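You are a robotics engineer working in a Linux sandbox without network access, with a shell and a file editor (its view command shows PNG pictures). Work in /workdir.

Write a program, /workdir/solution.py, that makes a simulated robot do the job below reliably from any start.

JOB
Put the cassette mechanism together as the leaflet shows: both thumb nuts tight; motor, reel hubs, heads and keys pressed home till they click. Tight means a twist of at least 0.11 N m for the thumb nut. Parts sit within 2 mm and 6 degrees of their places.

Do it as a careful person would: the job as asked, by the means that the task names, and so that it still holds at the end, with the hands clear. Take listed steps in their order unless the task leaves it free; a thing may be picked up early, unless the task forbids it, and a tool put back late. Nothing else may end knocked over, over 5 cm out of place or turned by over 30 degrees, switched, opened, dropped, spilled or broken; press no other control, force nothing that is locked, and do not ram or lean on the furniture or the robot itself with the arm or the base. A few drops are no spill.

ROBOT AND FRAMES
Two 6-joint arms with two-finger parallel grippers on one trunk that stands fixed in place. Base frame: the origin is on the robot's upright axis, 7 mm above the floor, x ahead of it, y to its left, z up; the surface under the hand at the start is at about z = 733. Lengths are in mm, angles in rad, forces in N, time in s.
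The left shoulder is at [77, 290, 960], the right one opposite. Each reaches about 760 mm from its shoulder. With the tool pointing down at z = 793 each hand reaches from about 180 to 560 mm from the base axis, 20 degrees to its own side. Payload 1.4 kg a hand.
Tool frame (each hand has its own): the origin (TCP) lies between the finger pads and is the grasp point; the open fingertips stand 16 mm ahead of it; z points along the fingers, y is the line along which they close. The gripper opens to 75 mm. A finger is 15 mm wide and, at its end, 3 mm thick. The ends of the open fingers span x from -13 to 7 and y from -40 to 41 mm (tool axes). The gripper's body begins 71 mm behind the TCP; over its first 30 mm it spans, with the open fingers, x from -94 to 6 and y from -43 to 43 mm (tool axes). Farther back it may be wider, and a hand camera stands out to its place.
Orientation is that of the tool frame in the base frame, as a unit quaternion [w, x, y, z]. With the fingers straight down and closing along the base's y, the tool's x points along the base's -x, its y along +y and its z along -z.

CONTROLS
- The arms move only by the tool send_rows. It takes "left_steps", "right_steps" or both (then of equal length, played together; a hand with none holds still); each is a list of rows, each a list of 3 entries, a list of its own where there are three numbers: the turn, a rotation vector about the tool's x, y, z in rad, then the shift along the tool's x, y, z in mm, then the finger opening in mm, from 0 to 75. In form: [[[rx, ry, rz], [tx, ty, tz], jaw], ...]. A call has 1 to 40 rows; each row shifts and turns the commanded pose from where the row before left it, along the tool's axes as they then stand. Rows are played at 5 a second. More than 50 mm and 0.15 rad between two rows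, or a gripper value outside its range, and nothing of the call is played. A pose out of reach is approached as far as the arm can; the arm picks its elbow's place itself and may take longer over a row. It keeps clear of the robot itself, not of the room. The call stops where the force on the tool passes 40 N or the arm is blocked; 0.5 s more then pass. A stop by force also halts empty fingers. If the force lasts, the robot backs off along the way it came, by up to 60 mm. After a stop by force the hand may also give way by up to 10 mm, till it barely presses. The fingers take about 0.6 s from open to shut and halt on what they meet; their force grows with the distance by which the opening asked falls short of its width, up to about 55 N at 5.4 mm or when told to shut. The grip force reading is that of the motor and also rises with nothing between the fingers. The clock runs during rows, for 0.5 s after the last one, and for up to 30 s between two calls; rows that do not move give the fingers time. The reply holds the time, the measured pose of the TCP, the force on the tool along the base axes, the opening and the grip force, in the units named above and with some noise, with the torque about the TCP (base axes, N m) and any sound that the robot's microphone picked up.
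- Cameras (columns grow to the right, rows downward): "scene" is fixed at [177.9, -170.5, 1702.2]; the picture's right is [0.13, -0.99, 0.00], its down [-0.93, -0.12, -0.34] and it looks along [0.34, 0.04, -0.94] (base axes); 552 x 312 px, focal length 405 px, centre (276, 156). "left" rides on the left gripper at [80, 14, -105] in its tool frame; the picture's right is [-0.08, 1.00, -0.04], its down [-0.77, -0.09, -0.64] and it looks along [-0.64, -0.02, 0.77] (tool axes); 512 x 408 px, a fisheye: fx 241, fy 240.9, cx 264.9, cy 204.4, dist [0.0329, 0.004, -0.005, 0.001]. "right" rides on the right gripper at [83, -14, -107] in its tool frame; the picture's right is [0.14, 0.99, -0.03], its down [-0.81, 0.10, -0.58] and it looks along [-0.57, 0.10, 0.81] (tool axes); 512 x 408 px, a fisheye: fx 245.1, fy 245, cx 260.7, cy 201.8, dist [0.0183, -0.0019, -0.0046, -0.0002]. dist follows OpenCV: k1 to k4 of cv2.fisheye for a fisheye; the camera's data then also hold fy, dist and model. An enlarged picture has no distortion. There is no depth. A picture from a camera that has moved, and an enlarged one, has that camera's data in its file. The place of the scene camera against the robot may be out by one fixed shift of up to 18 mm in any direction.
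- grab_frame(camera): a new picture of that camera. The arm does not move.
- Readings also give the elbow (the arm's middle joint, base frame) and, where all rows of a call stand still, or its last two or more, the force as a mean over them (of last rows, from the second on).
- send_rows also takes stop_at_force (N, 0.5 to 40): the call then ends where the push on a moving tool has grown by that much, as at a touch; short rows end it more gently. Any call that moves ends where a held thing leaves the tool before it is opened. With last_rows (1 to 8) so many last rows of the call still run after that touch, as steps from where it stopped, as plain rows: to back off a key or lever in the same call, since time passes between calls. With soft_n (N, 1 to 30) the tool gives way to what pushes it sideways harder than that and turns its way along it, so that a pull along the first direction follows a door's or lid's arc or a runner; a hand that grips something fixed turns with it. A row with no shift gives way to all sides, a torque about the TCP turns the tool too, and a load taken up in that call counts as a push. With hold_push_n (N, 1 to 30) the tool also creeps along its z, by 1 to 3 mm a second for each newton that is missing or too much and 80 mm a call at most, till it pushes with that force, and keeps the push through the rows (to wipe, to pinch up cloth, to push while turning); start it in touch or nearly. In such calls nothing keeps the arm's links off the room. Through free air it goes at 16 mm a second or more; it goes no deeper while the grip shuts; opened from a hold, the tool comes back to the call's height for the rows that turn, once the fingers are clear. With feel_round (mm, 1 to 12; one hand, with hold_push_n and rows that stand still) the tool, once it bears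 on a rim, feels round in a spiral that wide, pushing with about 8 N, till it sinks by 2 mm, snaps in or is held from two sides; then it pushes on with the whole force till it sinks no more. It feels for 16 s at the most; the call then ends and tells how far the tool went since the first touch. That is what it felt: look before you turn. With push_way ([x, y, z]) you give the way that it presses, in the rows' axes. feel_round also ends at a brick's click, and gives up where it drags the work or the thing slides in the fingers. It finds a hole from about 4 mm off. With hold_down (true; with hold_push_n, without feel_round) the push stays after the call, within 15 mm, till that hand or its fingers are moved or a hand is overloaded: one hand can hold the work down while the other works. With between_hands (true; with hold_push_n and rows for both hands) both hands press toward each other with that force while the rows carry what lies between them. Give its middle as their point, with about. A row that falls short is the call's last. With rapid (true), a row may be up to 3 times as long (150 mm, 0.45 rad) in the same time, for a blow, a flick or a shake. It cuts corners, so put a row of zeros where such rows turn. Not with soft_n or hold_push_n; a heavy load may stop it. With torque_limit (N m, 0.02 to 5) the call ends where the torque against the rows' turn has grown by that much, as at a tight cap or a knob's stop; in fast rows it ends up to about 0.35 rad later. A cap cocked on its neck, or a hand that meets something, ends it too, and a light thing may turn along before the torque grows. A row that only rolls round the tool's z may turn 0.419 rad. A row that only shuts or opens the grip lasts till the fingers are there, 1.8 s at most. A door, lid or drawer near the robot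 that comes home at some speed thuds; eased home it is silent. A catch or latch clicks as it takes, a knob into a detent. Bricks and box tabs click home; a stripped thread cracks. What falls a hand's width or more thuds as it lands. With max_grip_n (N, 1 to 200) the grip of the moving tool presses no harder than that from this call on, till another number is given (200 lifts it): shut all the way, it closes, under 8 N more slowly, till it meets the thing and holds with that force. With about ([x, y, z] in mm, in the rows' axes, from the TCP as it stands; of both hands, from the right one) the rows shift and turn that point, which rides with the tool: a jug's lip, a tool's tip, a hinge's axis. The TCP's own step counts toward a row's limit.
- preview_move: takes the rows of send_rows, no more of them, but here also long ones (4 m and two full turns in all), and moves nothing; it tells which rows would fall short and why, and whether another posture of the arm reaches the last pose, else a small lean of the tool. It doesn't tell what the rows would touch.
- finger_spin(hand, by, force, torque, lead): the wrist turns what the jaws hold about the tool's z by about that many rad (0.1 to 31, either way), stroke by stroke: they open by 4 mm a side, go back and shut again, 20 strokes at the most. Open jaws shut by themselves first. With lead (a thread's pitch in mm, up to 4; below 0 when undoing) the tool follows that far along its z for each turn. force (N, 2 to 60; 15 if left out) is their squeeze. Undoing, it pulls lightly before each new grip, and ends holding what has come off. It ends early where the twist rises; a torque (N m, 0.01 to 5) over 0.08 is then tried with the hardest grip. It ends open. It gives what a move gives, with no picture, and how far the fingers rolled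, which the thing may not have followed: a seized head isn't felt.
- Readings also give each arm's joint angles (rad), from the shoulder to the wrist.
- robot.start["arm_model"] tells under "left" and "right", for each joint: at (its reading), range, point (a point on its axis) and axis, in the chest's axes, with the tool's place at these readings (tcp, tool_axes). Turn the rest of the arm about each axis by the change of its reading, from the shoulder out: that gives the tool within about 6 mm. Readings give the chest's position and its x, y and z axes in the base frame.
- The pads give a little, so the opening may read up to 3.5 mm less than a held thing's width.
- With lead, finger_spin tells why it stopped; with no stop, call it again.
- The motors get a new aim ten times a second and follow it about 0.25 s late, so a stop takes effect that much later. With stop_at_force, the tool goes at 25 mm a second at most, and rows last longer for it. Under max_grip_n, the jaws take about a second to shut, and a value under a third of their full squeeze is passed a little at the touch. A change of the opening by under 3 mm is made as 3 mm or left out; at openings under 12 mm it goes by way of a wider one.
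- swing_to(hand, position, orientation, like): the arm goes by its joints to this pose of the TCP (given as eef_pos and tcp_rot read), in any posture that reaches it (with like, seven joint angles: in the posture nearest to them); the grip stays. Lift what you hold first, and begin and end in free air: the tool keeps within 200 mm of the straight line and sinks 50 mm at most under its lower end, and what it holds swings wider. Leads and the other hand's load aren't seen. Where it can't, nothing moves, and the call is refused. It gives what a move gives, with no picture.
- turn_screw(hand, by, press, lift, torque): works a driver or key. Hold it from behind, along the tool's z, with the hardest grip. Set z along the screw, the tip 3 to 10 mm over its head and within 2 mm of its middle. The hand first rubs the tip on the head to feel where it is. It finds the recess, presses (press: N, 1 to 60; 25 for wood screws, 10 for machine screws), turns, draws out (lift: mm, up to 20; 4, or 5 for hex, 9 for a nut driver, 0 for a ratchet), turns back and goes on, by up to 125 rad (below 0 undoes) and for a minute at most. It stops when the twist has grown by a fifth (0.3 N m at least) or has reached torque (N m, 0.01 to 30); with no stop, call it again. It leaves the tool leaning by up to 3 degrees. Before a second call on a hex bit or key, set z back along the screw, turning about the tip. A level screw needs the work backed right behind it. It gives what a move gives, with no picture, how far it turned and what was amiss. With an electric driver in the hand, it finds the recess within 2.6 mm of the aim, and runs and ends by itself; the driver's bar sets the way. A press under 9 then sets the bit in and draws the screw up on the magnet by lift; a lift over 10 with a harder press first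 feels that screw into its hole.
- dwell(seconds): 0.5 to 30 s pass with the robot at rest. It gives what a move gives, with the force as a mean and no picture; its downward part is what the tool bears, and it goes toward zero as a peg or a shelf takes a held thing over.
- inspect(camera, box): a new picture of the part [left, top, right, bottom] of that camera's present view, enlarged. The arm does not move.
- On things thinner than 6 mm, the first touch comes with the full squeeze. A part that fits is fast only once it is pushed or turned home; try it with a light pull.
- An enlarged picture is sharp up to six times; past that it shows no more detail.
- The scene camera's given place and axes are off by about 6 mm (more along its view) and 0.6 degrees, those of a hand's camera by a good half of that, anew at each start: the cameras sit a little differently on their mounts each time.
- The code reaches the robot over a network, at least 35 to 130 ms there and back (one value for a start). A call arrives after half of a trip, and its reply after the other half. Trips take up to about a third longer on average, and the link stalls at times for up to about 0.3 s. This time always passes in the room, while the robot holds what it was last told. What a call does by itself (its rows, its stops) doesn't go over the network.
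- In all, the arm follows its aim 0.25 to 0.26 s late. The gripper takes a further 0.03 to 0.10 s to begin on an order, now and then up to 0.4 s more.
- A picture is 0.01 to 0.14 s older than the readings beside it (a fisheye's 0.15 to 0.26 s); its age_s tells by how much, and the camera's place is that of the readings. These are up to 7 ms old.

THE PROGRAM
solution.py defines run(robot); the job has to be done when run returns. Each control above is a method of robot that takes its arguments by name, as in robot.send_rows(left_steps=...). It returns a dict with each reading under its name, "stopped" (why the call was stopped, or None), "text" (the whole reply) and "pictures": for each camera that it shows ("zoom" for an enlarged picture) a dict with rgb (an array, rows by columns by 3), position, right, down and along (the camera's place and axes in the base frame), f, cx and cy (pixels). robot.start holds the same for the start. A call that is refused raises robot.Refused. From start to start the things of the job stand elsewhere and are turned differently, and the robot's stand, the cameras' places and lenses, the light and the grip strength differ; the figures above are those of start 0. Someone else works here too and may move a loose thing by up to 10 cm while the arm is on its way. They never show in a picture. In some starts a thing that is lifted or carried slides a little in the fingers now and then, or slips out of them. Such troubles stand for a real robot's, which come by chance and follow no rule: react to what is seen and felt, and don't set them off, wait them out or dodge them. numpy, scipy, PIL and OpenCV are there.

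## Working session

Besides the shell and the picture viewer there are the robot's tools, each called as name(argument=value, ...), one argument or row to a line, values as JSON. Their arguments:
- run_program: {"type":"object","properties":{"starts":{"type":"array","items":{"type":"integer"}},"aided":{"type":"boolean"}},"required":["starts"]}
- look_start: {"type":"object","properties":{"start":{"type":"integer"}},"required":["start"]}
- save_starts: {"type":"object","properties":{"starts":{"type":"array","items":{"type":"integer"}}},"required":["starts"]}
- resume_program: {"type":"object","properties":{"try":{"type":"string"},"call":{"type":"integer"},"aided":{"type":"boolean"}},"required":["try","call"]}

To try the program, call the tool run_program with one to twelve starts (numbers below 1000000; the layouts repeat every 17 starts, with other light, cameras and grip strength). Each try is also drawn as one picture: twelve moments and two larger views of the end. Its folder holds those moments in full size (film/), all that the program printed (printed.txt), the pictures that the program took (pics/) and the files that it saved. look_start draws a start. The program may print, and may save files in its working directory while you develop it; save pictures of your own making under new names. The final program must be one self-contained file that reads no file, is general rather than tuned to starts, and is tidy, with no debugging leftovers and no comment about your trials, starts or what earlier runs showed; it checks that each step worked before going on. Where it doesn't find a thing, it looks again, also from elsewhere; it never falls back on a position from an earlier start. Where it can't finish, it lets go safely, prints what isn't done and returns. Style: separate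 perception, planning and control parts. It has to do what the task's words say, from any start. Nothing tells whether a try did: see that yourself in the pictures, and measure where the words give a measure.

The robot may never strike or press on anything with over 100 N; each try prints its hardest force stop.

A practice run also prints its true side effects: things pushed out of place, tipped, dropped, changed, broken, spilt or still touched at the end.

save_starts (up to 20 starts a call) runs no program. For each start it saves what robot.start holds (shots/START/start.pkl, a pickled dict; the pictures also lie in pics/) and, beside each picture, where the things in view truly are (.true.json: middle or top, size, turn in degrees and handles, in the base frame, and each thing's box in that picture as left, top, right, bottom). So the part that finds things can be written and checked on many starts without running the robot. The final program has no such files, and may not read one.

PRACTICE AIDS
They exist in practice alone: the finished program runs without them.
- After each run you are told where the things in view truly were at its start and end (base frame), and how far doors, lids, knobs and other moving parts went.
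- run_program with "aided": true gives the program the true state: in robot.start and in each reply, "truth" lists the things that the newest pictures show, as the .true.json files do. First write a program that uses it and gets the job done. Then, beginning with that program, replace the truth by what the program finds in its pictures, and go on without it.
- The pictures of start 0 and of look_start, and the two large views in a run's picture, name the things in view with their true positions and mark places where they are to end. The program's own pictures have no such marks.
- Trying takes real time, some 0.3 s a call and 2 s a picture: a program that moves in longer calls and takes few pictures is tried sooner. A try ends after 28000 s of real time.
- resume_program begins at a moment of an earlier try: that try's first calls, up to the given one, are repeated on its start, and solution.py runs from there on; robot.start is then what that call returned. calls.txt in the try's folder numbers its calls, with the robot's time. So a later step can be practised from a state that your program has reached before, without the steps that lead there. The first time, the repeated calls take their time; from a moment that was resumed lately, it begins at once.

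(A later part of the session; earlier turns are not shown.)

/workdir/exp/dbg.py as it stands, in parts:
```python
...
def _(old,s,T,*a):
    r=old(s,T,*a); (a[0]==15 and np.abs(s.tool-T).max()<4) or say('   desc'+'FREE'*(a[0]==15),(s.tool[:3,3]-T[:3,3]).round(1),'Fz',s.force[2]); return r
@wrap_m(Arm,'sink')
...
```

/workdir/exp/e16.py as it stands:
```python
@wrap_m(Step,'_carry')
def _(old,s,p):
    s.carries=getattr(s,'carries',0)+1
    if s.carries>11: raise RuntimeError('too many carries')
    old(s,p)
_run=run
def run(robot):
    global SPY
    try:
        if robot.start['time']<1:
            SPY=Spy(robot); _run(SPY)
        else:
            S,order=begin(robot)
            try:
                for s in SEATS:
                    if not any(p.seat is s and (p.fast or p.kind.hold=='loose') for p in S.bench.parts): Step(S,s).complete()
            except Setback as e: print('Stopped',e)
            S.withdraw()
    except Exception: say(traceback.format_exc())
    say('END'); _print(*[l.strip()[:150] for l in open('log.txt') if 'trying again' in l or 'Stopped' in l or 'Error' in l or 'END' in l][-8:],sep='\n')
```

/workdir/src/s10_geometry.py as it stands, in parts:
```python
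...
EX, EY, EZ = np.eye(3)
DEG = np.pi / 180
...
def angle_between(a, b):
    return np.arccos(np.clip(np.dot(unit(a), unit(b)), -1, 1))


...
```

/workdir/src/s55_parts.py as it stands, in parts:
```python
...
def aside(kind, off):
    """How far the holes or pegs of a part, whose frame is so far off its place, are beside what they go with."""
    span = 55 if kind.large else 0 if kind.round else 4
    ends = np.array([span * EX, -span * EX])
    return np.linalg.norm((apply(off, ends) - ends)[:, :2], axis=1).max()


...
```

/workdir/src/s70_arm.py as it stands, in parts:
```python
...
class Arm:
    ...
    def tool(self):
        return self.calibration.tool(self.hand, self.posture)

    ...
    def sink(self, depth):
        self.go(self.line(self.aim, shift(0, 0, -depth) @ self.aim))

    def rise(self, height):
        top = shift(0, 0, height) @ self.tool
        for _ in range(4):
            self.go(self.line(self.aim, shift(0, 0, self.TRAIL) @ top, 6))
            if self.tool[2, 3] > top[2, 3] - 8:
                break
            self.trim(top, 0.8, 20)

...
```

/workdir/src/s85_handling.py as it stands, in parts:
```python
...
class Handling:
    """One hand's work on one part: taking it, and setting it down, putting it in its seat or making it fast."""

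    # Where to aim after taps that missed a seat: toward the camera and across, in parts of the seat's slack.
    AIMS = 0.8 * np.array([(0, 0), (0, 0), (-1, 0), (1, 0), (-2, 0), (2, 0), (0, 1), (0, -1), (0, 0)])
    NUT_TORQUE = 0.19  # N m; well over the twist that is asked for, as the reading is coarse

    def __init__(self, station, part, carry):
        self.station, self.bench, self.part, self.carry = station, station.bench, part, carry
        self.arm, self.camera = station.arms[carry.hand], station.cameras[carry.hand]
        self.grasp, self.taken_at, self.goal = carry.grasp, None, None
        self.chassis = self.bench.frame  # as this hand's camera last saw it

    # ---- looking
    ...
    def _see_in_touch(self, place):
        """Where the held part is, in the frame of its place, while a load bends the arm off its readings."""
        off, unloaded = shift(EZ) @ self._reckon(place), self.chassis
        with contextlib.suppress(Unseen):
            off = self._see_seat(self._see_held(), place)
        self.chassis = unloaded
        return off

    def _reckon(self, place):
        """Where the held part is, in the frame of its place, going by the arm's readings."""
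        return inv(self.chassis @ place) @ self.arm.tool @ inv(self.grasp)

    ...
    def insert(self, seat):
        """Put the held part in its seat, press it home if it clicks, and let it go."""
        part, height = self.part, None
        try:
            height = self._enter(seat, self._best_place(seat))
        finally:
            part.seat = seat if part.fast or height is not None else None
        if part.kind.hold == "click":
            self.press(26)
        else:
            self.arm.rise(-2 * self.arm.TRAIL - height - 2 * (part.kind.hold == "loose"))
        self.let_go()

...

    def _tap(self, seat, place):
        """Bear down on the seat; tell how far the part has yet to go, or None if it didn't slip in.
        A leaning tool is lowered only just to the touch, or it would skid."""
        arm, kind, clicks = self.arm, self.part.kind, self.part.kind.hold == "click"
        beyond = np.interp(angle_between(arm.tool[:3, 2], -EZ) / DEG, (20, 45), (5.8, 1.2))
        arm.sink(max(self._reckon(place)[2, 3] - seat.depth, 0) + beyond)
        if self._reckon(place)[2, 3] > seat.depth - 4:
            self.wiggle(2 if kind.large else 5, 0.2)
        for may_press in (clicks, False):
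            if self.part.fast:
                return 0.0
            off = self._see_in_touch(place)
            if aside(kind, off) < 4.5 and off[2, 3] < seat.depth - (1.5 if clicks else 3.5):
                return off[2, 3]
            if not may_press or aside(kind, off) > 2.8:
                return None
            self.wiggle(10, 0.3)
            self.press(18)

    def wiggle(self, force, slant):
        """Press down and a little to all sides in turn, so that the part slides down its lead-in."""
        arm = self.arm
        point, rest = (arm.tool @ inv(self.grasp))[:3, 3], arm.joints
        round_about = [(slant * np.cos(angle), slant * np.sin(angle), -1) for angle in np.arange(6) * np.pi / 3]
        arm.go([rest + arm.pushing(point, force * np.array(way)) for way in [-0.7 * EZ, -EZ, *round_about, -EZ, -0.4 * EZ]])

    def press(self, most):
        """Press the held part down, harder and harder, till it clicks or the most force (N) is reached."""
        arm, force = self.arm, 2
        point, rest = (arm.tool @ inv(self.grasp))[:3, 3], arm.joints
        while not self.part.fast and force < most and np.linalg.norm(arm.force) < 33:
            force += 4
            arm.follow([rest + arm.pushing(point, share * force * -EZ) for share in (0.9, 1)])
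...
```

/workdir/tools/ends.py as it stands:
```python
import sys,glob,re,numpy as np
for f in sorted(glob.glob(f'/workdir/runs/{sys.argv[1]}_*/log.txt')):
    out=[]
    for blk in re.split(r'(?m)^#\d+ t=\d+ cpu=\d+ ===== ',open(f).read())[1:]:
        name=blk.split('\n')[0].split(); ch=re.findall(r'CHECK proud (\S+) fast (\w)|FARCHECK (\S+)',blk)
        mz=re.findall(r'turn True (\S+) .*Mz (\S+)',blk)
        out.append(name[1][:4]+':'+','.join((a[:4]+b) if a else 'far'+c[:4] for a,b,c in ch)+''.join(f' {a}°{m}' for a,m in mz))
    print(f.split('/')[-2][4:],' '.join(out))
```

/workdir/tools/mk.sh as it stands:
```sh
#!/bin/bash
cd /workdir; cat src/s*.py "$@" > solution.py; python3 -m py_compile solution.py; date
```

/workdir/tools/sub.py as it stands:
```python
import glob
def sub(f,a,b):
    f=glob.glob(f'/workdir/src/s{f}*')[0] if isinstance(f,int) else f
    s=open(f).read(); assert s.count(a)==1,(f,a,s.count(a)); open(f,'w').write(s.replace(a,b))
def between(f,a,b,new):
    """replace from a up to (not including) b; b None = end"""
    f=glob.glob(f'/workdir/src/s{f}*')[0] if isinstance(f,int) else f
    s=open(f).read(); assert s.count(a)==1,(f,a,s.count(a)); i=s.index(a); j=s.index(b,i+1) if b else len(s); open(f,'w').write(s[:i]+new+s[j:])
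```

run_program(
  starts=[135,152],
  aided=true,
)

```text
start 135: the program ran to its end; ended at 290 s after 125 calls; force stops 0; side effects: none; picture: runs/040_start135/film.png
truly, at the start (base frame, mm): flywheel middle [442.0, -128.0, 746.0], turned -107.0 degrees; idler gear middle [564.0, 146.0, 746.0], turned 164.0 degrees; cam gear middle [394.0, 74.0, 746.0], turned 105.0 degrees; reel gear middle [324.0, 31.0, 746.0], turned -131.0 degrees; reel gear middle [422.0, 365.0, 746.0], turned 60.0 degrees; deck plate middle [310.0, 129.0, 754.0], turned 128.0 degrees; drive motor middle [438.0, -20.0, 754.0], turned -104.0 degrees; thumb nut middle [649.0, -303.0, 745.0], turned -98.0 degrees; reel hub middle [678.0, -5.0, 747.0], turned -179.0 degrees; thumb nut middle [644.0, -372.0, 736.0], turned -19.0 degrees; reel hub middle [557.0, -261.0, 747.0], turned 135.0 degrees; play head middle [333.0, 181.0, 745.0], turned 98.0 degrees; erase head middle [638.0, -145.0, 744.0], turned 170.0 degrees; record key cap middle [726.0, -203.0, 746.0], turned 178.0 degrees; play key cap middle [747.0, -79.0, 746.0], turned 26.0 degrees; wind key cap middle [496.0, -157.0, 746.0], turned 108.0 degrees
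truly, at the end (base frame, mm): flywheel middle [442.0, -128.0, 746.0], turned -107.0 degrees; idler gear middle [564.0, 146.0, 746.0], turned 164.0 degrees; cam gear middle [394.0, 74.0, 746.0], turned 105.0 degrees; reel gear middle [324.0, 31.0, 746.0], turned -131.0 degrees; reel gear middle [422.0, 365.0, 746.0], turned 60.0 degrees; deck plate middle [310.0, 129.0, 754.0], turned 128.0 degrees; drive motor middle [438.0, -20.0, 754.0], turned -104.0 degrees; thumb nut middle [649.0, -303.0, 745.0], turned -98.0 degrees; reel hub middle [678.0, -5.0, 747.0], turned -179.0 degrees; thumb nut middle [644.0, -372.0, 736.0], turned -19.0 degrees; reel hub middle [557.0, -261.0, 747.0], turned 135.0 degrees; play head middle [333.0, 181.0, 745.0], turned 98.0 degrees; erase head middle [638.0, -145.0, 744.0], turned 170.0 degrees; record key cap middle [726.0, -203.0, 746.0], turned 178.0 degrees; play key cap middle [747.0, -79.0, 746.0], turned 26.0 degrees; wind key cap middle [496.0, -157.0, 746.0], turned 108.0 degrees
TypeError: can't multiply sequence by non-int of type 'numpy.bool'
#125 t=290 cpu=140 END

start 152: the program ran to its end; ended at 212 s after 95 calls; force stops 0; side effects: none; picture: runs/040_start152/film.png
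truly, at the start (base frame, mm): flywheel middle [442.0, -128.0, 746.0], turned -107.0 degrees; idler gear middle [564.0, 146.0, 746.0], turned 164.0 degrees; cam gear middle [394.0, 74.0, 746.0], turned 105.0 degrees; reel gear middle [324.0, 31.0, 746.0], turned -131.0 degrees; reel gear middle [422.0, 365.0, 746.0], turned 60.0 degrees; deck plate middle [310.0, 129.0, 754.0], turned 128.0 degrees; drive motor middle [438.0, -20.0, 754.0], turned -104.0 degrees; thumb nut middle [649.0, -303.0, 745.0], turned -98.0 degrees; reel hub middle [678.0, -5.0, 747.0], turned -179.0 degrees; thumb nut middle [644.0, -372.0, 736.0], turned -19.0 degrees; reel hub middle [557.0, -261.0, 747.0], turned 135.0 degrees; play head middle [333.0, 181.0, 745.0], turned 98.0 degrees; erase head middle [638.0, -145.0, 744.0], turned 170.0 degrees; record key cap middle [726.0, -203.0, 746.0], turned 178.0 degrees; play key cap middle [747.0, -79.0, 746.0], turned 26.0 degrees; wind key cap middle [496.0, -157.0, 746.0], turned 108.0 degrees
truly, at the end (base frame, mm): flywheel middle [442.0, -128.0, 746.0], turned -107.0 degrees; idler gear middle [564.0, 146.0, 746.0], turned 164.0 degrees; cam gear middle [394.0, 74.0, 746.0], turned 105.0 degrees; reel gear middle [324.0, 31.0, 746.0], turned -131.0 degrees; reel gear middle [422.0, 365.0, 746.0], turned 60.0 degrees; deck plate middle [310.0, 129.0, 754.0], turned 128.0 degrees; drive motor middle [438.0, -20.0, 754.0], turned -104.0 degrees; thumb nut middle [649.0, -303.0, 745.0], turned -98.0 degrees; reel hub middle [678.0, -5.0, 747.0], turned -179.0 degrees; thumb nut middle [644.0, -372.0, 736.0], turned -19.0 degrees; reel hub middle [557.0, -261.0, 747.0], turned 135.0 degrees; play head middle [333.0, 181.0, 745.0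], turned 98.0 degrees; erase head middle [638.0, -145.0, 744.0], turned 170.0 degrees; record key cap middle [726.0, -203.0, 746.0], turned 178.0 degrees; play key cap middle [747.0, -79.0, 746.0], turned 26.0 degrees; wind key cap middle [496.0, -157.0, 746.0], turned 108.0 degrees
TypeError: can't multiply sequence by non-int of type 'numpy.bool'
#95 t=212 cpu=59 END
```

```bash
cd /workdir && sed -i "s/'FREE'\*(a\[0\]==15)/'FREE'*bool(a[0]==15)/" exp/dbg.py && tools/mk.sh exp/dbg.py exp/e16.py
```

```text
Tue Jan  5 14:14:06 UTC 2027
```

run_program(
  starts=[135,152],
  aided=true,
)

```text
start 135: the program ran to its end; ended at 2515 s after 1222 calls; force stops 0; side effects: none; picture: runs/041_start135/film.png
truly, at the start (base frame, mm): flywheel middle [442.0, -128.0, 746.0], turned -107.0 degrees; idler gear middle [564.0, 146.0, 746.0], turned 164.0 degrees; cam gear middle [394.0, 74.0, 746.0], turned 105.0 degrees; reel gear middle [324.0, 31.0, 746.0], turned -131.0 degrees; reel gear middle [422.0, 365.0, 746.0], turned 60.0 degrees; deck plate middle [310.0, 129.0, 754.0], turned 128.0 degrees; drive motor middle [438.0, -20.0, 754.0], turned -104.0 degrees; thumb nut middle [649.0, -303.0, 745.0], turned -98.0 degrees; reel hub middle [678.0, -5.0, 747.0], turned -179.0 degrees; thumb nut middle [644.0, -372.0, 736.0], turned -19.0 degrees; reel hub middle [557.0, -261.0, 747.0], turned 135.0 degrees; play head middle [333.0, 181.0, 745.0], turned 98.0 degrees; erase head middle [638.0, -145.0, 744.0], turned 170.0 degrees; record key cap middle [726.0, -203.0, 746.0], turned 178.0 degrees; play key cap middle [747.0, -79.0, 746.0], turned 26.0 degrees; wind key cap middle [496.0, -157.0, 746.0], turned 108.0 degrees
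truly, at the end (base frame, mm): flywheel middle [577.0, -28.0, 754.0], turned -157.0 degrees; idler gear middle [574.0, 10.0, 754.0], turned 155.0 degrees; cam gear middle [506.0, 69.0, 754.0], turned 155.0 degrees; reel gear middle [539.0, 69.0, 754.0], turned -149.0 degrees; reel gear middle [565.0, 36.0, 754.0], turned -170.0 degrees; deck plate middle [547.0, 52.0, 766.0], turned -52.0 degrees; pinch roller middle [530.0, -2.0, 760.0], turned 9.0 degrees; drive motor middle [623.0, -6.0, 762.0], turned -35.0 degrees; thumb nut middle [524.0, 101.0, 769.0], turned 129.0 degrees; reel hub middle [565.0, 36.0, 771.0], turned -172.0 degrees; thumb nut middle [595.0, 24.0, 769.0], turned -147.0 degrees; reel hub middle [539.0, 69.0, 771.0], turned 170.0 degrees; play head middle [512.0, 21.0, 758.0], turned -52.0 degrees; erase head middle [493.0, 44.0, 758.0], turned -51.0 degrees; record key cap middle [458.0, 36.0, 757.0], turned -52.0 degrees; play key cap middle [475.0, 14.0, 757.0], turned -52.0 degrees
motor: the motor isn't where it was; trying again
pinch roller: the fingers didn't get round the pinch roller; trying again
pinch roller: the pinch roller isn't in the fingers as it should be; trying again
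pinch roller: the pinch roller isn't where it was; trying again
pinch roller: the fingers didn't get round the pinch roller; trying again
#1222 t=2515 cpu=427 END

start 152: the program ran to its end; ended at 2481 s after 1161 calls; force stops 0; side effects: none; picture: runs/041_start152/film.png
truly, at the start (base frame, mm): flywheel middle [442.0, -128.0, 746.0], turned -107.0 degrees; idler gear middle [564.0, 146.0, 746.0], turned 164.0 degrees; cam gear middle [394.0, 74.0, 746.0], turned 105.0 degrees; reel gear middle [324.0, 31.0, 746.0], turned -131.0 degrees; reel gear middle [422.0, 365.0, 746.0], turned 60.0 degrees; deck plate middle [310.0, 129.0, 754.0], turned 128.0 degrees; drive motor middle [438.0, -20.0, 754.0], turned -104.0 degrees; thumb nut middle [649.0, -303.0, 745.0], turned -98.0 degrees; reel hub middle [678.0, -5.0, 747.0], turned -179.0 degrees; thumb nut middle [644.0, -372.0, 736.0], turned -19.0 degrees; reel hub middle [557.0, -261.0, 747.0], turned 135.0 degrees; play head middle [333.0, 181.0, 745.0], turned 98.0 degrees; erase head middle [638.0, -145.0, 744.0], turned 170.0 degrees; record key cap middle [726.0, -203.0, 746.0], turned 178.0 degrees; play key cap middle [747.0, -79.0, 746.0], turned 26.0 degrees; wind key cap middle [496.0, -157.0, 746.0], turned 108.0 degrees
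truly, at the end (base frame, mm): flywheel middle [577.0, -28.0, 754.0], turned -139.0 degrees; idler gear middle [574.0, 9.0, 754.0], turned 138.0 degrees; cam gear middle [506.0, 69.0, 754.0], turned 156.0 degrees; reel gear middle [565.0, 36.0, 754.0], turned -147.0 degrees; reel gear middle [539.0, 69.0, 754.0], turned 61.0 degrees; deck plate middle [547.0, 52.0, 766.0], turned -52.0 degrees; pinch roller middle [530.0, -2.0, 760.0], turned 85.0 degrees; drive motor middle [624.0, -6.0, 762.0], turned -142.0 degrees; thumb nut middle [524.0, 101.0, 769.0], turned 128.0 degrees; reel hub middle [565.0, 36.0, 771.0], turned 175.0 degrees; thumb nut middle [595.0, 24.0, 769.0], turned -153.0 degrees; reel hub middle [539.0, 69.0, 771.0], turned 158.0 degrees; play head middle [512.0, 21.0, 758.0], turned -50.0 degrees; erase head middle [494.0, 44.0, 759.0], turned -52.0 degrees; record key cap middle [458.0, 36.0, 757.0], turned -53.0 degrees; play key cap middle [475.0, 14.0, 757.0], turned -52.0 degrees
pinch roller: the pinch roller isn't where it was; trying again
play key: the fingers didn't get round the play key; trying again
record key: the record key isn't in its seat; trying again
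record key: the record key isn't where it was; trying again
#1161 t=2481 cpu=402 END
```

```bash
cd /workdir; python3 tools/ends.py 041; sed -n '/===== 13/,/===== 14/p' runs/041_start135/log.txt | sed 's/np.float[0-9]*//g' | cut -c1-150 | head -90;  sed -n '/===== 13/,/===== 14/p' runs/041_start152/log.txt | sed 's/np.float[0-9]*//g' | cut -c1-150 | head -40
```

```text
start135 reel:-0.2F reel:2.02F,-1.3F idle:-0.1F cam:-1.2F moto:0.77T flyw:3.79F,-0.3F deck:-2.2F thum:4.03F,0.36T 34°-0.06 2°0.07 thum:4.29F,-0.5T 13°-0.04 13°-0.03 reel:-0.2T reel:-0.7T eras:-0.1T play:-0.0T pinc:-0.1F stop:1.29T wind:0.14T play:-1.2T reco:-1.9T
start152 reel:0.52F reel:-0.0F idle:0.09F cam:0.51F moto:1.26T flyw:5.76F,-0.1F deck:-0.7F thum:4.03F,0.11T 33°-0.05 4°0.01 thum:4.3F,-0.7T 26°0.12 2°-0.03 reel:-0.9T reel:-1.1T eras:1.03T play:0.29T pinc:-0.4F stop:-0.2T wind:-0.3T play:-0.8T reco:NoneF,-0.6T
#935 t=1892 cpu=300 ===== 13 pinch roller
#935 t=1892 cpu=300 PLAN pinch roller [691.71  42.58 730.51] None
#935 t=1892 cpu=307 FETCH ('left', (14.1), (3.9), True, array([-29.,  -8., -47.]))
#938 t=1905 cpu=307    lying 0.8 [-5.8  3.5  1. ] [ 0. -0. -0.]
#940 t=1908 cpu=308   spot [698.  44. 739.] pinch roller 0.81 up [0. 0. 1.] (array([ 0.91, -0.71, -0.01]), 0)
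#940 t=1908 cpu=308 PLAN pinch roller [693.93  42.31 730.6 ] None
#940 t=1908 cpu=315 FETCH ('left', (14.1), (3.7), True, array([-35.,  -7., -48.]))
#943 t=1922 cpu=315    lying 0.84 [-8.2  4.2 -0.5] [-0. -0.  0.]
#944 t=1925 cpu=315    desc [-0.9 -0.   2. ] Fz 0.1
#945 t=1928 cpu=315    desc [ 2.7 -0.2  3.5] Fz 2.9
#946 t=1928 cpu=315    lying 0.82 [-5.3  3.   0.5] [-0. -0.  0.]
#947 t=1931 cpu=315    desc [-3.6  1.4 -1.7] Fz 0.5
#948 t=1934 cpu=315    desc [-2.5  3.1 -2.5] Fz 0.1
#949 t=1934 cpu=315    lying 0.86 [ 2.  -2.2  2.2] [ 0.  1. -0.]
#950 t=1937 cpu=315    desc [-1.8 -1.   8.4] Fz 1.3
#951 t=1940 cpu=315    desc [-3.   0.5  8.4] Fz 0.1
#952 t=1940 cpu=315    lying 0.79 [-2.3  2.5 -2.2] [-0. -0.  0.]
#953 t=1943 cpu=315    desc [-3.2  2.9  5. ] Fz 0.9
#954 t=1943 cpu=315    lying 0.85 [ 1.4 -1.8  1.9] [ 0.  0. -0.]
pinch roller: the fingers didn't get round the pinch roller; trying again
#957 t=1948 cpu=316   spot [705.  42. 743.] pinch roller 0.86 up [0. 0. 1.] (array([ 0.81,  0.34, -0.05]), 0)
#957 t=1948 cpu=316 PLAN pinch roller [693.82  43.36 730.57] None
#957 t=1948 cpu=323 FETCH ('left', (14.1), (4.7), False, array([-28., -10., -47.]))
#960 t=1961 cpu=323    lying 0.77 [-5.   1.7  0.7] [-0. -0.  0.]
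#961 t=1964 cpu=323    desc [ 2.1 -1.8  4.4] Fz 0.0
#962 t=1968 cpu=323    desc [ 0.6 -1.2  4.3] Fz 3.9
#963 t=1968 cpu=323    lying 0.76 [-5.2  0.7 -0. ] [ 0. -0.  0.]
#964 t=1971 cpu=323    desc [ 2.8 -1.3  4.3] Fz 0.5
#965 t=1971 cpu=323    lying 0.75 [-4.9  1.7 -0.3] [-0. -0.  0.]
#966 t=1972 cpu=323    fingers 0 -> 0.0 [4.3 1.2 3.1]
#966 t=1972 cpu=323    nearness 0 grip 38.8
pinch roller: the pinch roller isn't in the fingers as it should be; trying again
#970 t=1978 cpu=323    fingers 18.6 -> 18.9 [0.8 0.2 1.2]
#973 t=1983 cpu=325   spot [719.  38. 736.]
#976 t=1994 cpu=326   spot [719.  38. 736.]
#979 t=2005 cpu=328   spot [719.  38. 736.]
#981 t=2012 cpu=328 tile 4
#982 t=2012 cpu=331   spot [538. -69. 742.]
#983 t=2012 cpu=334   spot [687.  47. 742.] pinch roller 0.79 up [0.   0.01 1.  ] (array([-0.05,  0.21, -0.07]), 0)
#983 t=2012 cpu=334 PLAN pinch roller [687.96  45.25 730.55] None
#983 t=2012 cpu=340 FETCH ('left', (14.6), (6.2), True, array([ 10., -19., -36.]))
#985 t=2029 cpu=340    descFREE [6.3 0.8 7.7] Fz 1.5
#986 t=2029 cpu=340    lying 0.7 [-8.7 -3.3  0.5] [ 0. -0. -0.]
#988 t=2032 cpu=341   spot [695.  45. 742.] pinch roller 0.73 up [0. 0. 1.] (array([ 0.98, -1.82, -0.03]), 0)
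#988 t=2032 cpu=341 PLAN pinch roller [688.99  43.21 730.58] None
#988 t=2032 cpu=348 FETCH ('left', (15.0), (5.5), True, array([ 30., -23., -35.]))
#990 t=2044 cpu=348    descFREE [-1.3  1.  -5. ] Fz 0.0
#991 t=2044 cpu=348    lying 0.35 [-9.7 -3.3  6.9] [-2.  5. -1.]
pinch roller: the pinch roller isn't where it was; trying again
#996 t=2051 cpu=349   spot [689.  43. 736.] pinch roller 0.78 up [-0.  0.  1.] (array([-0.18, -2.9 , -0.03]), 0)
#996 t=2051 cpu=349 PLAN pinch roller [687.82  42.12 730.59] None
#996 t=2051 cpu=356 FETCH ('left', (13.9), (7.5), True, array([-56.,  -4., -53.]))
#999 t=2065 cpu=356    lying 0.75 [-5.6  9.3 -3.6] [-0.  7. -0.]
#1001 t=2069 cpu=357   spot [696.  47. 742.] pinch roller 0.83 up [0. 0. 1.] (array([ 1.4 , -0.99, -0.03]), 0)
#1001 t=2069 cpu=357 PLAN pinch roller [689.42  44.03 730.58] None
#1001 t=2069 cpu=363 FETCH ('left', (15.4), (6.0), True, array([ 10., -21., -36.]))
#1003 t=2080 cpu=363    descFREE [ 1.1 -0.8  4.8] Fz 1.2
#1004 t=2080 cpu=363    lying 0.71 [-7.6 -2.  -0.7] [ 0. -0.  0.]
#1005 t=2083 cpu=363    desc [ 1.5 -1.5  3.2] Fz 1.0
#1006 t=2087 cpu=363    desc [-0.1 -1.1  3.3] Fz 0.2
#1007 t=2087 cpu=363    lying 0.69 [-5.  -1.8  0.1] [ 0. -0.  0.]
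#1008 t=2090 cpu=363    desc [1.1 2.3 1.1] Fz 1.9
#1009 t=2094 cpu=363    desc [0.3 1.5 0.5] Fz 1.6
#1010 t=2094 cpu=363    lying 0.69 [-1.6 -0.6  0.8] [-0.  0. -0.]
#1011 t=2097 cpu=363    desc [-6.  -0.5 -7. ] Fz -0.7
#1012 t=2100 cpu=363    desc [-2.4  0.2  2.3] Fz 0.0
#1013 t=2100 cpu=363    lying 0.69 [-0.1 -0.2  0.2] [-0.  0. -0.]
#1014 t=2104 cpu=363    desc [-4.8  0.3  0.3] Fz 0.2
#1015 t=2108 cpu=363    desc [-3.1  1.2  3.8] Fz 0.6
#1016 t=2108 cpu=363    lying 0.69 [-1.6 -0.6 -1.5] [ 0. -0.  0.]
#1017 t=2108 cpu=363    lying 0.7 [1.5 1.  0.5] [-0.  0.  0.]
pinch roller: the fingers didn't get round the pinch roller; trying again
#1020 t=2112 cpu=366   spot [701.  45. 746.]
#1023 t=2124 cpu=368   spot [701.  45. 746.]
#1026 t=2136 cpu=369   spot [701.  45. 746.] pinch roller 0.77 up [-0.  0.  1.] (array([ 1.43,  1.12, -0.09]), 0)
#1026 t=2136 cpu=369 PLAN pinch roller [689.42  46.14 730.53] None
#1026 t=2136 cpu=374 FETCH ('left', (14.1), (8.1), True, array([-35., -10., -48.]))
#1029 t=2148 cpu=375    lying 0.8 [-4.8  0.7  0.2] [-0. -0.  0.]
#1030 t=2151 cpu=375    desc [ 0.6 -0.   1. ] Fz 0.9
#1031 t=2151 cpu=375    lying 0.76 [-1.6  0.8  0.3] [-0.  0.  0.]
#1032 t=2152 cpu=375    sink [ 1.4 -0.2 -0.5] F [ 1.2 -1.1  1.5]
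#1033 t=2153 cpu=375    fingers 15.6 -> 15.3 [ 0.9 -0.4  0.9]
#1034 t=2154 cpu=375    fingers 0 -> 12.2 [ 0.5 -0.3 -0.5]
#1034 t=2154 cpu=375    nearness 0 grip 57.1
#1037 t=2157 cpu=375    held 0.86 [ 0.6  0.2 -0.8] [-0. -1.  0.]
#1040 t=2165 cpu=375    sink [ 0.9 -0.6 -7.3] F [-2.   0.1  4.5]
#1042 t=2168 cpu=375    fingers 18.7 -> 18.3 [-0.2  0.1  0. ]
#1045 t=2172 cpu=376   spot [367.  44. 745.] pinch roller 0.86 up [0. 0. 1.] (array([-0.02,  0.99, -0.26]), 0)
#1045 t=2172 cpu=376 PLAN pinch roller [366.99  46.01 739.36] ('right', (13.7), (23.7), 'cost', (2.1), 'tilt', 23, None)
#1049 t=2184 cpu=376    lying 0.98 [ 0.1  0.4 -0.6] [-0. -0.  0.]
#858 t=1750 cpu=214 ===== 13 pinch roller
#858 t=1750 cpu=214 PLAN pinch roller [692.47  40.81 729.76] None
#858 t=1750 cpu=220 FETCH ('left', (14.0), (3.7), True, array([-44.,  -6., -50.]))
#861 t=1763 cpu=220    lying 0.25 [0.4 4.7 0.3] [-1. -1.  2.]
pinch roller: the pinch roller isn't where it was; trying again
#864 t=1769 cpu=223   spot [692.  41. 735.]
#867 t=1782 cpu=226   spot [692.  41. 735.]
#870 t=1794 cpu=230   spot [692.  41. 735.]
#872 t=1803 cpu=231 tile 9
#873 t=1803 cpu=233   spot [538. -69. 742.]
#874 t=1803 cpu=233   spot [676. 104. 742.] pinch roller 0.91 up [0.01 0.   1.  ] (array([-0.58, -0.7 , -0.83]), 0)
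#874 t=1803 cpu=234 PLAN pinch roller [679.46 102.32 729.77] ('left', (13.7), (23.7), 'cost', (3.0), 'tilt', 38, None)
#876 t=1813 cpu=234    descFREE [1.8 0.  4.1] Fz 0.9
#877 t=1813 cpu=234    lying 0.92 [-2.3  1.   1.2] [-0.  0.  0.]
#878 t=1816 cpu=234    desc [ 0.3 -0.1  1.2] Fz 0.7
#879 t=1816 cpu=234    lying 0.88 [-0.2 -0.6 -0. ] [ 0. -0. -0.]
#880 t=1820 cpu=234    desc [-1.   0.4 -1. ] Fz 1.0
#881 t=1820 cpu=234    lying 0.88 [-0.4 -0.2  0. ] [ 0. -0. -0.]
#882 t=1823 cpu=234    desc [0.5 0.5 1.4] Fz 1.3
#883 t=1823 cpu=234    lying 0.88 [ 0.5  0.5 -0.1] [ 0.  0. -0.]
#884 t=1826 cpu=234    desc [ 0.2 -0.5 -0.5] Fz 0.1
#885 t=1826 cpu=234    lying 0.88 [-0.9  0.   0.1] [-0. -0.  0.]
#886 t=1828 cpu=234    fingers 0 -> 12.7 [ 0.3  0.2 -0.6]
#886 t=1828 cpu=234    nearness 0 grip 56.9
#888 t=1830 cpu=234    held 0.88 [ 0.8 -0.  -0.2] [ 0.  0. -0.]
#890 t=1836 cpu=234    descFREE [-2.6  0.9 -6.2] Fz 0.3
#892 t=1836 cpu=235    seat 0.74 ch [-1.1 -0.5 -0.2] OFF [ 0.9  -3.35 12.92] [ 1.3  1.  -0.2]
#893 t=1839 cpu=235    desc [-0.4  0.4 -2.2] Fz -1.0
#894 t=1840 cpu=235    sink [ 0.   0.3 -1.9] F [-0.1 -0.4 -0.5]
#895 t=1843 cpu=235    wiggle 5 [-1.3 -1.6 -9.5] F [-0.3  1.1 -0.2]
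#897 t=1843 cpu=236    seat 0.7 ch [-1.8  0.8 -1. ] OFF [ 0.23 -0.11  0.41] [0.2 0.9 0.5]
#900 t=1848 cpu=236    fingers 19.0 -> 18.7 [ 0.4 -0.5  1.2]
#902 t=1850 cpu=236    lying 0.93 [ 0.9 -1.1  0. ] [ 0.  0. -0.]
#903 t=1850 cpu=237    seat 0.73 ch [-0.9 -0.9 -0.3] OFF [ 0.06  0.04 -0.23] [0.1 0.4 0.3]
#903 t=1850 cpu=237    CHECK proud -0.49 fast False truth [[531.0, -3.0, 760.0]]
pinch roller: fitted
#903 t=1850 cpu=237 ===== 14 stop key
```

```bash
cd /workdir && sed -n '/===== 17/,$p' runs/041_start152/log.txt | sed 's/np.float[0-9]*//g' | cut -c1-150 | head -110
```

```text
#1012 t=2058 cpu=262 ===== 17 record key
#1012 t=2058 cpu=286 PLAN record key [ 726.21 -204.6   738.66] ('right', (19.6), (29.6), 'cost', (2.6), 'tilt', 45, (array([366.,  30., 756.]), 45))
#1015 t=2096 cpu=286    descFREE [0.6 0.4 5.9] Fz 0.8
#1016 t=2096 cpu=286    lying 0.9 [-0.8  0.  -0. ] [ 0.  0. -0.]
#1017 t=2100 cpu=286    desc [ 0.1 -0.8  0.9] Fz 1.1
#1018 t=2100 cpu=286    lying 0.84 [-0.1  0.6 -0.1] [-0. -0.  0.]
#1019 t=2103 cpu=286    desc [-0.2 -0.4  0.6] Fz 1.0
#1020 t=2103 cpu=287    lying 0.84 [ 0.2 -0.3 -0. ] [ 0. -0.  0.]
#1021 t=2105 cpu=287    fingers 0 -> 18.7 [ 0.7  0.2 -0. ]
#1021 t=2105 cpu=287    nearness 0 grip 57.2
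#1023 t=2106 cpu=287    held 0.89 [-0.  -0.1  1.1] [0. 9. 0.]
#1026 t=2115 cpu=287    sink [-0.4  0.2 -6.5] F [-0.3 -1.2  0.9]
#1028 t=2117 cpu=287    fingers 25.2 -> 25.5 [-0.1  0.1 -0. ]
#1031 t=2122 cpu=288   spot [369.  42. 745.] record key 0.85 up [0. 0. 1.] (array([-0.93, -1.15, -0.51]), 0)
#1031 t=2122 cpu=288 PLAN record key [368.07  40.83 738.61] ('left', (19.6), (29.6), 'cost', (1.0), 'tilt', 8, None)
#1035 t=2135 cpu=288    lying 0.87 [-0.4 -0.2  0.6] [ 0.  0. -0.]
#1036 t=2139 cpu=288    desc [-0.   0.  -0.3] Fz 1.8
#1037 t=2139 cpu=288    lying 0.91 [-0.3 -0.1  0.2] [-0. -0.  0.]
#1038 t=2140 cpu=288    fingers 0 -> 18.7 [ 0.1 -0.1 -0. ]
#1038 t=2140 cpu=288    nearness 0 grip 56.3
#1044 t=2148 cpu=289    seat 0.71 ch [-2.4  0.5  1.2] OFF [-1.75  0.14 14.21] [ 0.8 -0.7 -0.1]
#1045 t=2151 cpu=289    desc [-0.5  1.4 -3. ] Fz 0.6
#1046 t=2154 cpu=289    desc [1.3 0.  2.1] Fz 1.3
#1047 t=2156 cpu=289    desc [ 0.  -0.4  1.1] Fz -0.3
#1048 t=2157 cpu=289    sink [-0.9  0.3 -4.8] F [ 1.3 -0.2  2.5]
#1049 t=2160 cpu=289    wiggle 5 [-1.2 -1.1 -0.6] F [-0.9  0.2  2.6]
#1051 t=2160 cpu=290    seat 0.52 ch [-0.1 -2.4 -0.2] OFF [ 0.34 -0.1   4.76] [-0.   0.2 -0.5]
#1053 t=2163 cpu=290    push 14.0 tool [455.74  31.71 771.12] F [-0.4  0.5 10.2]
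#1054 t=2164 cpu=290    push 18.0 tool [456.35  33.22 770.19] F [-6.3  4.5 15.1]
#1055 t=2165 cpu=290    push 22.0 tool [455.73  31.93 769.62] F [ 2.1 -2.  19.4]
#1056 t=2166 cpu=290    push 26.0 tool [455.56  32.06 768.57] F [-0.8  0.6 24.6]
#1060 t=2171 cpu=290    fingers 25.2 -> 24.7 [-0.5 -0.2 -0.5]
#1062 t=2173 cpu=290    lying 0.51 [-16.1   1.1  -4.1] [-2. -1. -1.]
#1063 t=2173 cpu=290    seat 0.47 ch [ 0.8 -0.6 -0.1] OFF [-14.63  -2.82  11.26] [ 1.8 -0.5  1. ]
#1063 t=2173 cpu=290    CHECK proud None fast False truth [[454.0, 35.0, 762.0]]
#1072 t=2191 cpu=291    lying 0.31 [ 5.2  1.5 -1. ] [-1. -1. -0.]
#1074 t=2196 cpu=291    lying 0.37 [ 8.8 -1.4 -8.6] [ 2. -2. -1.]
#1077 t=2206 cpu=291    lying 0.27 [11.  -1.9  1.1] [1. 0. 0.]
#1079 t=2210 cpu=291    lying 0.62 [-23.6   1.2   9.1] [-1.  1. -0.]
record key: the record key isn't in its seat; trying again
#1081 t=2212 cpu=301   spot [458.  33. 757.]
#1083 t=2227 cpu=310   spot [458.  33. 757.]
#1086 t=2245 cpu=319   spot [458.  33. 757.]
#1088 t=2260 cpu=319 tile 44
#1089 t=2260 cpu=320   spot [ 415. -181.  742.]
#1090 t=2260 cpu=325   spot [464.  49. 742.] record key 0.92 up [0.27 0.58 0.77] (array([ 0.18, -0.03, -2.39]), 40)
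#1090 t=2260 cpu=325 PLAN record key [458.33  36.36 754.3 ] ('left', (19.6), (29.6), 'cost', (1.9), 'tilt', 40, None)
#1094 t=2278 cpu=325    lying 0.94 [-0.8 -1.  -3. ] [-0. -0.  0.]
#1095 t=2282 cpu=325    desc [-0.8  0.6 -2.1] Fz 0.7
#1096 t=2287 cpu=325    desc [-0.2 -1.   0.1] Fz 1.1
#1097 t=2287 cpu=325    lying 0.91 [0.1 0.2 0.5] [0. 0. 0.]
#1098 t=2292 cpu=325    desc [-0.7 -3.2  0.7] Fz 0.2
#1099 t=2297 cpu=325    desc [ 0.7 -1.6  7.4] Fz 2.1
#1100 t=2297 cpu=326    lying 0.12 [-13.4   8.9   5.1] [0. 2. 1.]
record key: the record key isn't where it was; trying again
#1103 t=2302 cpu=331   spot [453.  33. 761.]
#1105 t=2312 cpu=339   spot [453.  33. 761.] record key 0.54 up [ 0.01 -0.   -1.  ] (array([-0.9 ,  0.56, -0.55]), 180)
#1108 t=2330 cpu=343   spot [453.  33. 761.]
#1110 t=2337 cpu=350   spot [429.  16. 745.] record key 0.42 up [ 0.  0. -1.] (array([ 0.26, -0.52, -0.47]), 180)
#1112 t=2348 cpu=358   spot [429.  16. 745.]
#1115 t=2365 cpu=365   spot [429.  16. 745.] record key 0.57 up [ 0.  0. -1.] (array([ 0.49, -0.15, -0.63]), 180)
#1115 t=2365 cpu=397 PLAN record key [430.48  14.83 752.24] ('left', (19.6), (25.6), 'cost', (3.8), 'tilt', 45, (array([394., 246., 757.]), 38))
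#1118 t=2401 cpu=397    lying 0.92 [-0.1 -1.5  0.2] [ 0. -0.  0.]
#1119 t=2404 cpu=397    desc [ 0.3  0.4 -0.6] Fz 0.7
#1120 t=2404 cpu=397    lying 0.9 [0.1 0.4 0.2] [-0. -0. -0.]
#1121 t=2406 cpu=397    fingers 0 -> 18.7 [ 0.2 -0.   0.1]
#1121 t=2406 cpu=397    nearness 0 grip 57.4
#1126 t=2417 cpu=397    sink [ 0.5 -0.1 -4.5] F [-3.4  0.5  2.2]
#1128 t=2419 cpu=397    fingers 25.2 -> 25.5 [0.1 0.5 0.1]
#1131 t=2424 cpu=399   spot [390. 256. 749.] record key 0.85 up [-1.    0.01  0.01] (array([-1.72, -0.95, -0.49]), 90)
#1131 t=2424 cpu=399 PLAN record key [391.51 247.28 749.46] ('left', (19.6), (29.6), 'cost', (2.4), 'tilt', -45, None)
#1134 t=2436 cpu=399    lying 0.92 [ 0.3  0.1 -0.8] [ 0. -0.  0.]
#1135 t=2440 cpu=399    desc [-0.6 -0.4 -1.3] Fz 0.2
#1136 t=2440 cpu=400    lying 0.82 [-0.1 -0.3  0.6] [-0.  0. -0.]
#1137 t=2441 cpu=400    fingers 0 -> 18.7 [0.3 0.3 0.2]
#1137 t=2441 cpu=400    nearness 0 grip 57.4
#1142 t=2452 cpu=400    held 0.91 [ 0.   0.2 -0.3] [-0. -1. -0.]
#1143 t=2452 cpu=400    seat 0.77 ch [-0.9  0.3 -0.6] OFF [-2.58  0.12 17.66] [ 0.1 -0.3  0.6]
#1144 t=2456 cpu=400    desc [-0.1  0.8 -0.8] Fz 1.2
#1145 t=2458 cpu=400    desc [ 1.1 -0.2  0.3] Fz 1.6
#1146 t=2461 cpu=400    desc [ 0.3  0.2 -0.3] Fz 3.7
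#1147 t=2462 cpu=400    sink [ 0.4  0.4 -1.7] F [-0.3 -0.3  0.9]
#1148 t=2464 cpu=400    wiggle 5 [-1.   0.7 -4.4] F [ 0.3 -0.4 -0.2]
#1149 t=2464 cpu=400    held 0.92 [-0.1 -0.2  0.4] [0. 1. 0.]
#1150 t=2464 cpu=401    seat 0.73 ch [-0.7  0.6 -0.7] OFF [0.34 0.2  2.82] [ 0.6  1.  -0.5]
#1152 t=2468 cpu=401    push 14.0 tool [446.75  45.63 763.48] F [ 1.8 -0.9  7.6]
#1153 t=2469 cpu=401    push 18.0 tool [445.42  45.55 762.  ] F [ 2.  -2.1 10.3]
   #1154 REPLY None ['heard: snap']
#1157 t=2474 cpu=401    fingers 25.2 -> 25.5 [-0.4  0.1 -1. ]
#1159 t=2476 cpu=401    lying 0.88 [0.2 0.6 0.3] [1. 1. 1.]
#1160 t=2476 cpu=402    seat 0.75 ch [-1.4  0.6  0.6] OFF [-1.42 -0.16 -0.97] [-0.   0.5 -0.8]
#1160 t=2476 cpu=402    CHECK proud -0.67 fast True truth [[458.0, 36.0, 757.0]]
record key: fitted
#1161 t=2481 cpu=402 END
```

```bash
cd /workdir && python3 - <<'E'
import sys; sys.path.insert(0,'tools')
from sub import *
between(85,'    def _tap(self, seat, place):','    def wiggle(self','''    def _tap(self, seat, place):
        """Bear down on the seat; tell how far the part has yet to go, or None if it didn't slip in.
        A leaning tool is lowered only just to the touch, or it would skid."""
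        arm, kind = self.arm, self.part.kind
        beyond = np.interp(angle_between(arm.tool[:3, 2], -EZ) / DEG, (20, 45), (5.8, 1.2))
        arm.sink(max(self._reckon(place)[2, 3] - seat.depth, 0) + beyond)
        if self._reckon(place)[2, 3] > seat.depth - 4:
            self.wiggle(2 if kind.large else 5, 0.2)
        if kind.hold == "click":
            return self._press_in(seat, place)
        off = self._see_in_touch(place)
        return off[2, 3] if aside(kind, off) < 4.5 and off[2, 3] < seat.depth - 3.5 else None

    def _press_in(self, seat, place):
        """Press a part that bears on its seat till it clicks: gently while it is on the rim, fully once it has entered."""
        part, force = self.part, 0
        while not part.fast:
            off = self._see_in_touch(place)
            height, beside = off[2, 3], aside(part.kind, off)
            if force == self.FULL_PRESS:
                return height if beside < 3.5 and height < 0.55 * seat.depth else None
            if beside < 4.5 and height < seat.depth - 1.5:
                force = self.FULL_PRESS
            elif beside < 2.8 and not force:
                force = self.GENTLE_PRESS
                self.wiggle(10, 0.3)
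            else:
                return None
            self.press(force)
        return 0.0

''')
sub(85,'''        if part.kind.hold == "click":
            self.press(26)
        else:
            self.arm.rise(''','''        if part.kind.hold != "click":
            self.arm.rise(''')
sub(85,'''    NUT_TORQUE = 0.19''','''    GENTLE_PRESS, FULL_PRESS = 18, 26  # N
    NUT_TORQUE = 0.19''')
E
grep -h -B14 -A8 "push 26" runs/03[3-9]*/log.txt runs/041*/log.txt | grep -E "push 26|snap|CHECK|seat 0" | cut -c1-120 | awk '/push 26/{f=1} {print}' | head -70
tools/mk.sh exp/dbg.py exp/e16.py
```

```text
#704 t=1398 cpu=157    seat 0.75 ch [-0.2 -0.1 -0.1] OFF [-0.11 -0.14  6.9 ] [-0.3  0.1 -0.1]
#708 t=1403 cpu=157    seat 0.76 ch [ 2.6  1.3 -0.3] OFF [ 0.51 -0.06  5.56] [-0.5  0.4 -0.8]
#716 t=1412 cpu=158    seat 0.75 ch [ 2.8  0.9 -0.2] OFF [ 0.13 -0.05  1.99] [-0.3  0.3  0.1]
#721 t=1418 cpu=158    push 26.0 tool [461.67  22.   779.82] F [-3.2 -0.6 22.2]
#728 t=1425 cpu=159    seat 0.76 ch [1.4 0.4 0.4] OFF [ 0.65 -0.1   1.98] [ 0.7 -0.4 -0.7]
#728 t=1425 cpu=159    CHECK proud 1.74 fast False truth [[461.0, 43.0, 776.0]]
#276 t=483 cpu=127    seat 0.74 ch [1.1 0.4 0.9] OFF [ 0.03 -0.62  2.95] [ 0.9 -0.1  0.1]
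#276 t=483 cpu=127    CHECK proud 3.13 fast True truth [[448.0, 29.0, 763.0]]
#291 t=512 cpu=127    push 26.0 tool [442.66  28.79 769.96] F [ 1.4 -1.4 22.9]
#300 t=521 cpu=128    seat 0.71 ch [1.1 0.9 0.4] OFF [-0.32 -0.25  0.47] [0.2 0.3 0.2]
#300 t=521 cpu=128    CHECK proud 1.34 fast True truth [[448.0, 29.0, 763.0]]
#848 t=1596 cpu=196    seat 0.69 ch [ 0.5 -0.2 -0.6] OFF [ 0.97  1.09 14.92] [-0.6  0.5  0.1]
#853 t=1604 cpu=197    seat 0.67 ch [ 1.3 -1.3 -0.8] OFF [0.81 0.45 2.48] [-0.1  0.7 -0.4]
#858 t=1610 cpu=197    push 26.0 tool [335.46 114.46 768.79] F [-0.2  0.7 23.6]
#865 t=1616 cpu=198    seat 0.68 ch [-0.2 -0.8 -0.4] OFF [0.78 0.41 2.45] [-0.5  0.5  0. ]
#865 t=1616 cpu=198    CHECK proud 1.41 fast False truth [[336.0, 120.0, 760.0]]
#728 t=1442 cpu=171    seat 0.77 ch [-0.1 -0.7  0.1] OFF [0.3  0.06 7.25] [-0.1  0.1 -0.2]
#732 t=1446 cpu=172    seat 0.5 ch [ 1.9  1.  -0.6] OFF [0.44 0.06 4.81] [ 0.2 -0.1 -0.1]
#740 t=1456 cpu=173    seat 0.53 ch [ 1.8  0.6 -0.5] OFF [ 0.95 -0.07  1.72] [ 0.6 -1.1 -0. ]
#745 t=1462 cpu=173    push 26.0 tool [401.07 -89.33 764.03] F [-0.5 -0.3 22.3]
#752 t=1469 cpu=173    seat 0.69 ch [2.1 1.1 0.7] OFF [-0.67 -0.93  1.42] [-1.  -1.5  4.5]
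#752 t=1469 cpu=173    CHECK proud 1.41 fast False truth [[407.0, -72.0, 761.0]]
#806 t=1531 cpu=158    seat 0.68 ch [0.3 0.3 0.1] OFF [-0.81  0.16  6.87] [ 0.   0.1 -0.1]
#810 t=1536 cpu=159    seat 0.44 ch [ 1.7  0.7 -0.8] OFF [1.   0.08 4.83] [ 0.1 -2.8  0. ]
#818 t=1544 cpu=160    seat 0.39 ch [ 2.   1.2 -0.5] OFF [0.83 0.   1.9 ] [ 0.3 -0.1  0.3]
#823 t=1550 cpu=160    push 26.0 tool [392.36 -88.28 778.58] F [-0.9  1.9 23.4]
#830 t=1557 cpu=161    seat 0.43 ch [ 0.8 -0.  -0.2] OFF [ 1.43 -0.03  2.3 ] [0.8 0.3 0.1]
#830 t=1557 cpu=161    CHECK proud 1.72 fast False truth [[396.0, -73.0, 773.0]]
#663 t=1332 cpu=142    seat 0.77 ch [0.3 0.1 0. ] OFF [-0.11 -0.08  7.18] [ 0.3 -1.7 -0.2]
#667 t=1337 cpu=142    seat 0.72 ch [ 1.4  1.  -0.8] OFF [ 0.53 -0.13  4.73] [ 0.7 -2.1  2.6]
#675 t=1347 cpu=143    seat 0.75 ch [ 1.6  2.1 -0. ] OFF [-0.27 -0.03  1.7 ] [ 0.9 -2.   2.1]
#680 t=1353 cpu=143    push 26.0 tool [456.21  16.68 770.84] F [ 1.7  1.9 22.5]
#687 t=1360 cpu=144    seat 0.74 ch [0.5 0.6 0.6] OFF [1.02 0.   1.7 ] [ 0.2 -1.7 -1.2]
#687 t=1360 cpu=144    CHECK proud 1.44 fast False truth [[465.0, 36.0, 768.0]]
#835 t=1734 cpu=220    seat 0.71 ch [-0.1 -0.8  0. ] OFF [-4.45 -1.61 14.  ] [-0.6 -1.5 -1. ]
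#839 t=1740 cpu=221    seat 0.67 ch [-0.1  0.2 -0.1] OFF [-0.43 -0.02  7.02] [ 0.2  1.7 -0.3]
#843 t=1744 cpu=222    seat 0.64 ch [ 0.8 -2.4 -0.6] OFF [-0.67  0.26  4.22] [ 0.4  2.8 -1.1]
#848 t=1750 cpu=222    push 26.0 tool [474.61  57.47 762.13] F [-0.6 -1.  19.9]
#856 t=1762 cpu=222    FARCHECK 1.271694732488891
#1044 t=2148 cpu=289    seat 0.71 ch [-2.4  0.5  1.2] OFF [-1.75  0.14 14.21] [ 0.8 -0.7 -0.1]
#1051 t=2160 cpu=290    seat 0.52 ch [-0.1 -2.4 -0.2] OFF [ 0.34 -0.1   4.76] [-0.   0.2 -0.5]
#1056 t=2166 cpu=290    push 26.0 tool [455.56  32.06 768.57] F [-0.8  0.6 24.6]
#1063 t=2173 cpu=290    seat 0.47 ch [ 0.8 -0.6 -0.1] OFF [-14.63  -2.82  11.26] [ 1.8 -0.5  1. ]
#1063 t=2173 cpu=290    CHECK proud None fast False truth [[454.0, 35.0, 762.0]]
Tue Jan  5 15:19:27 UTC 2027
```

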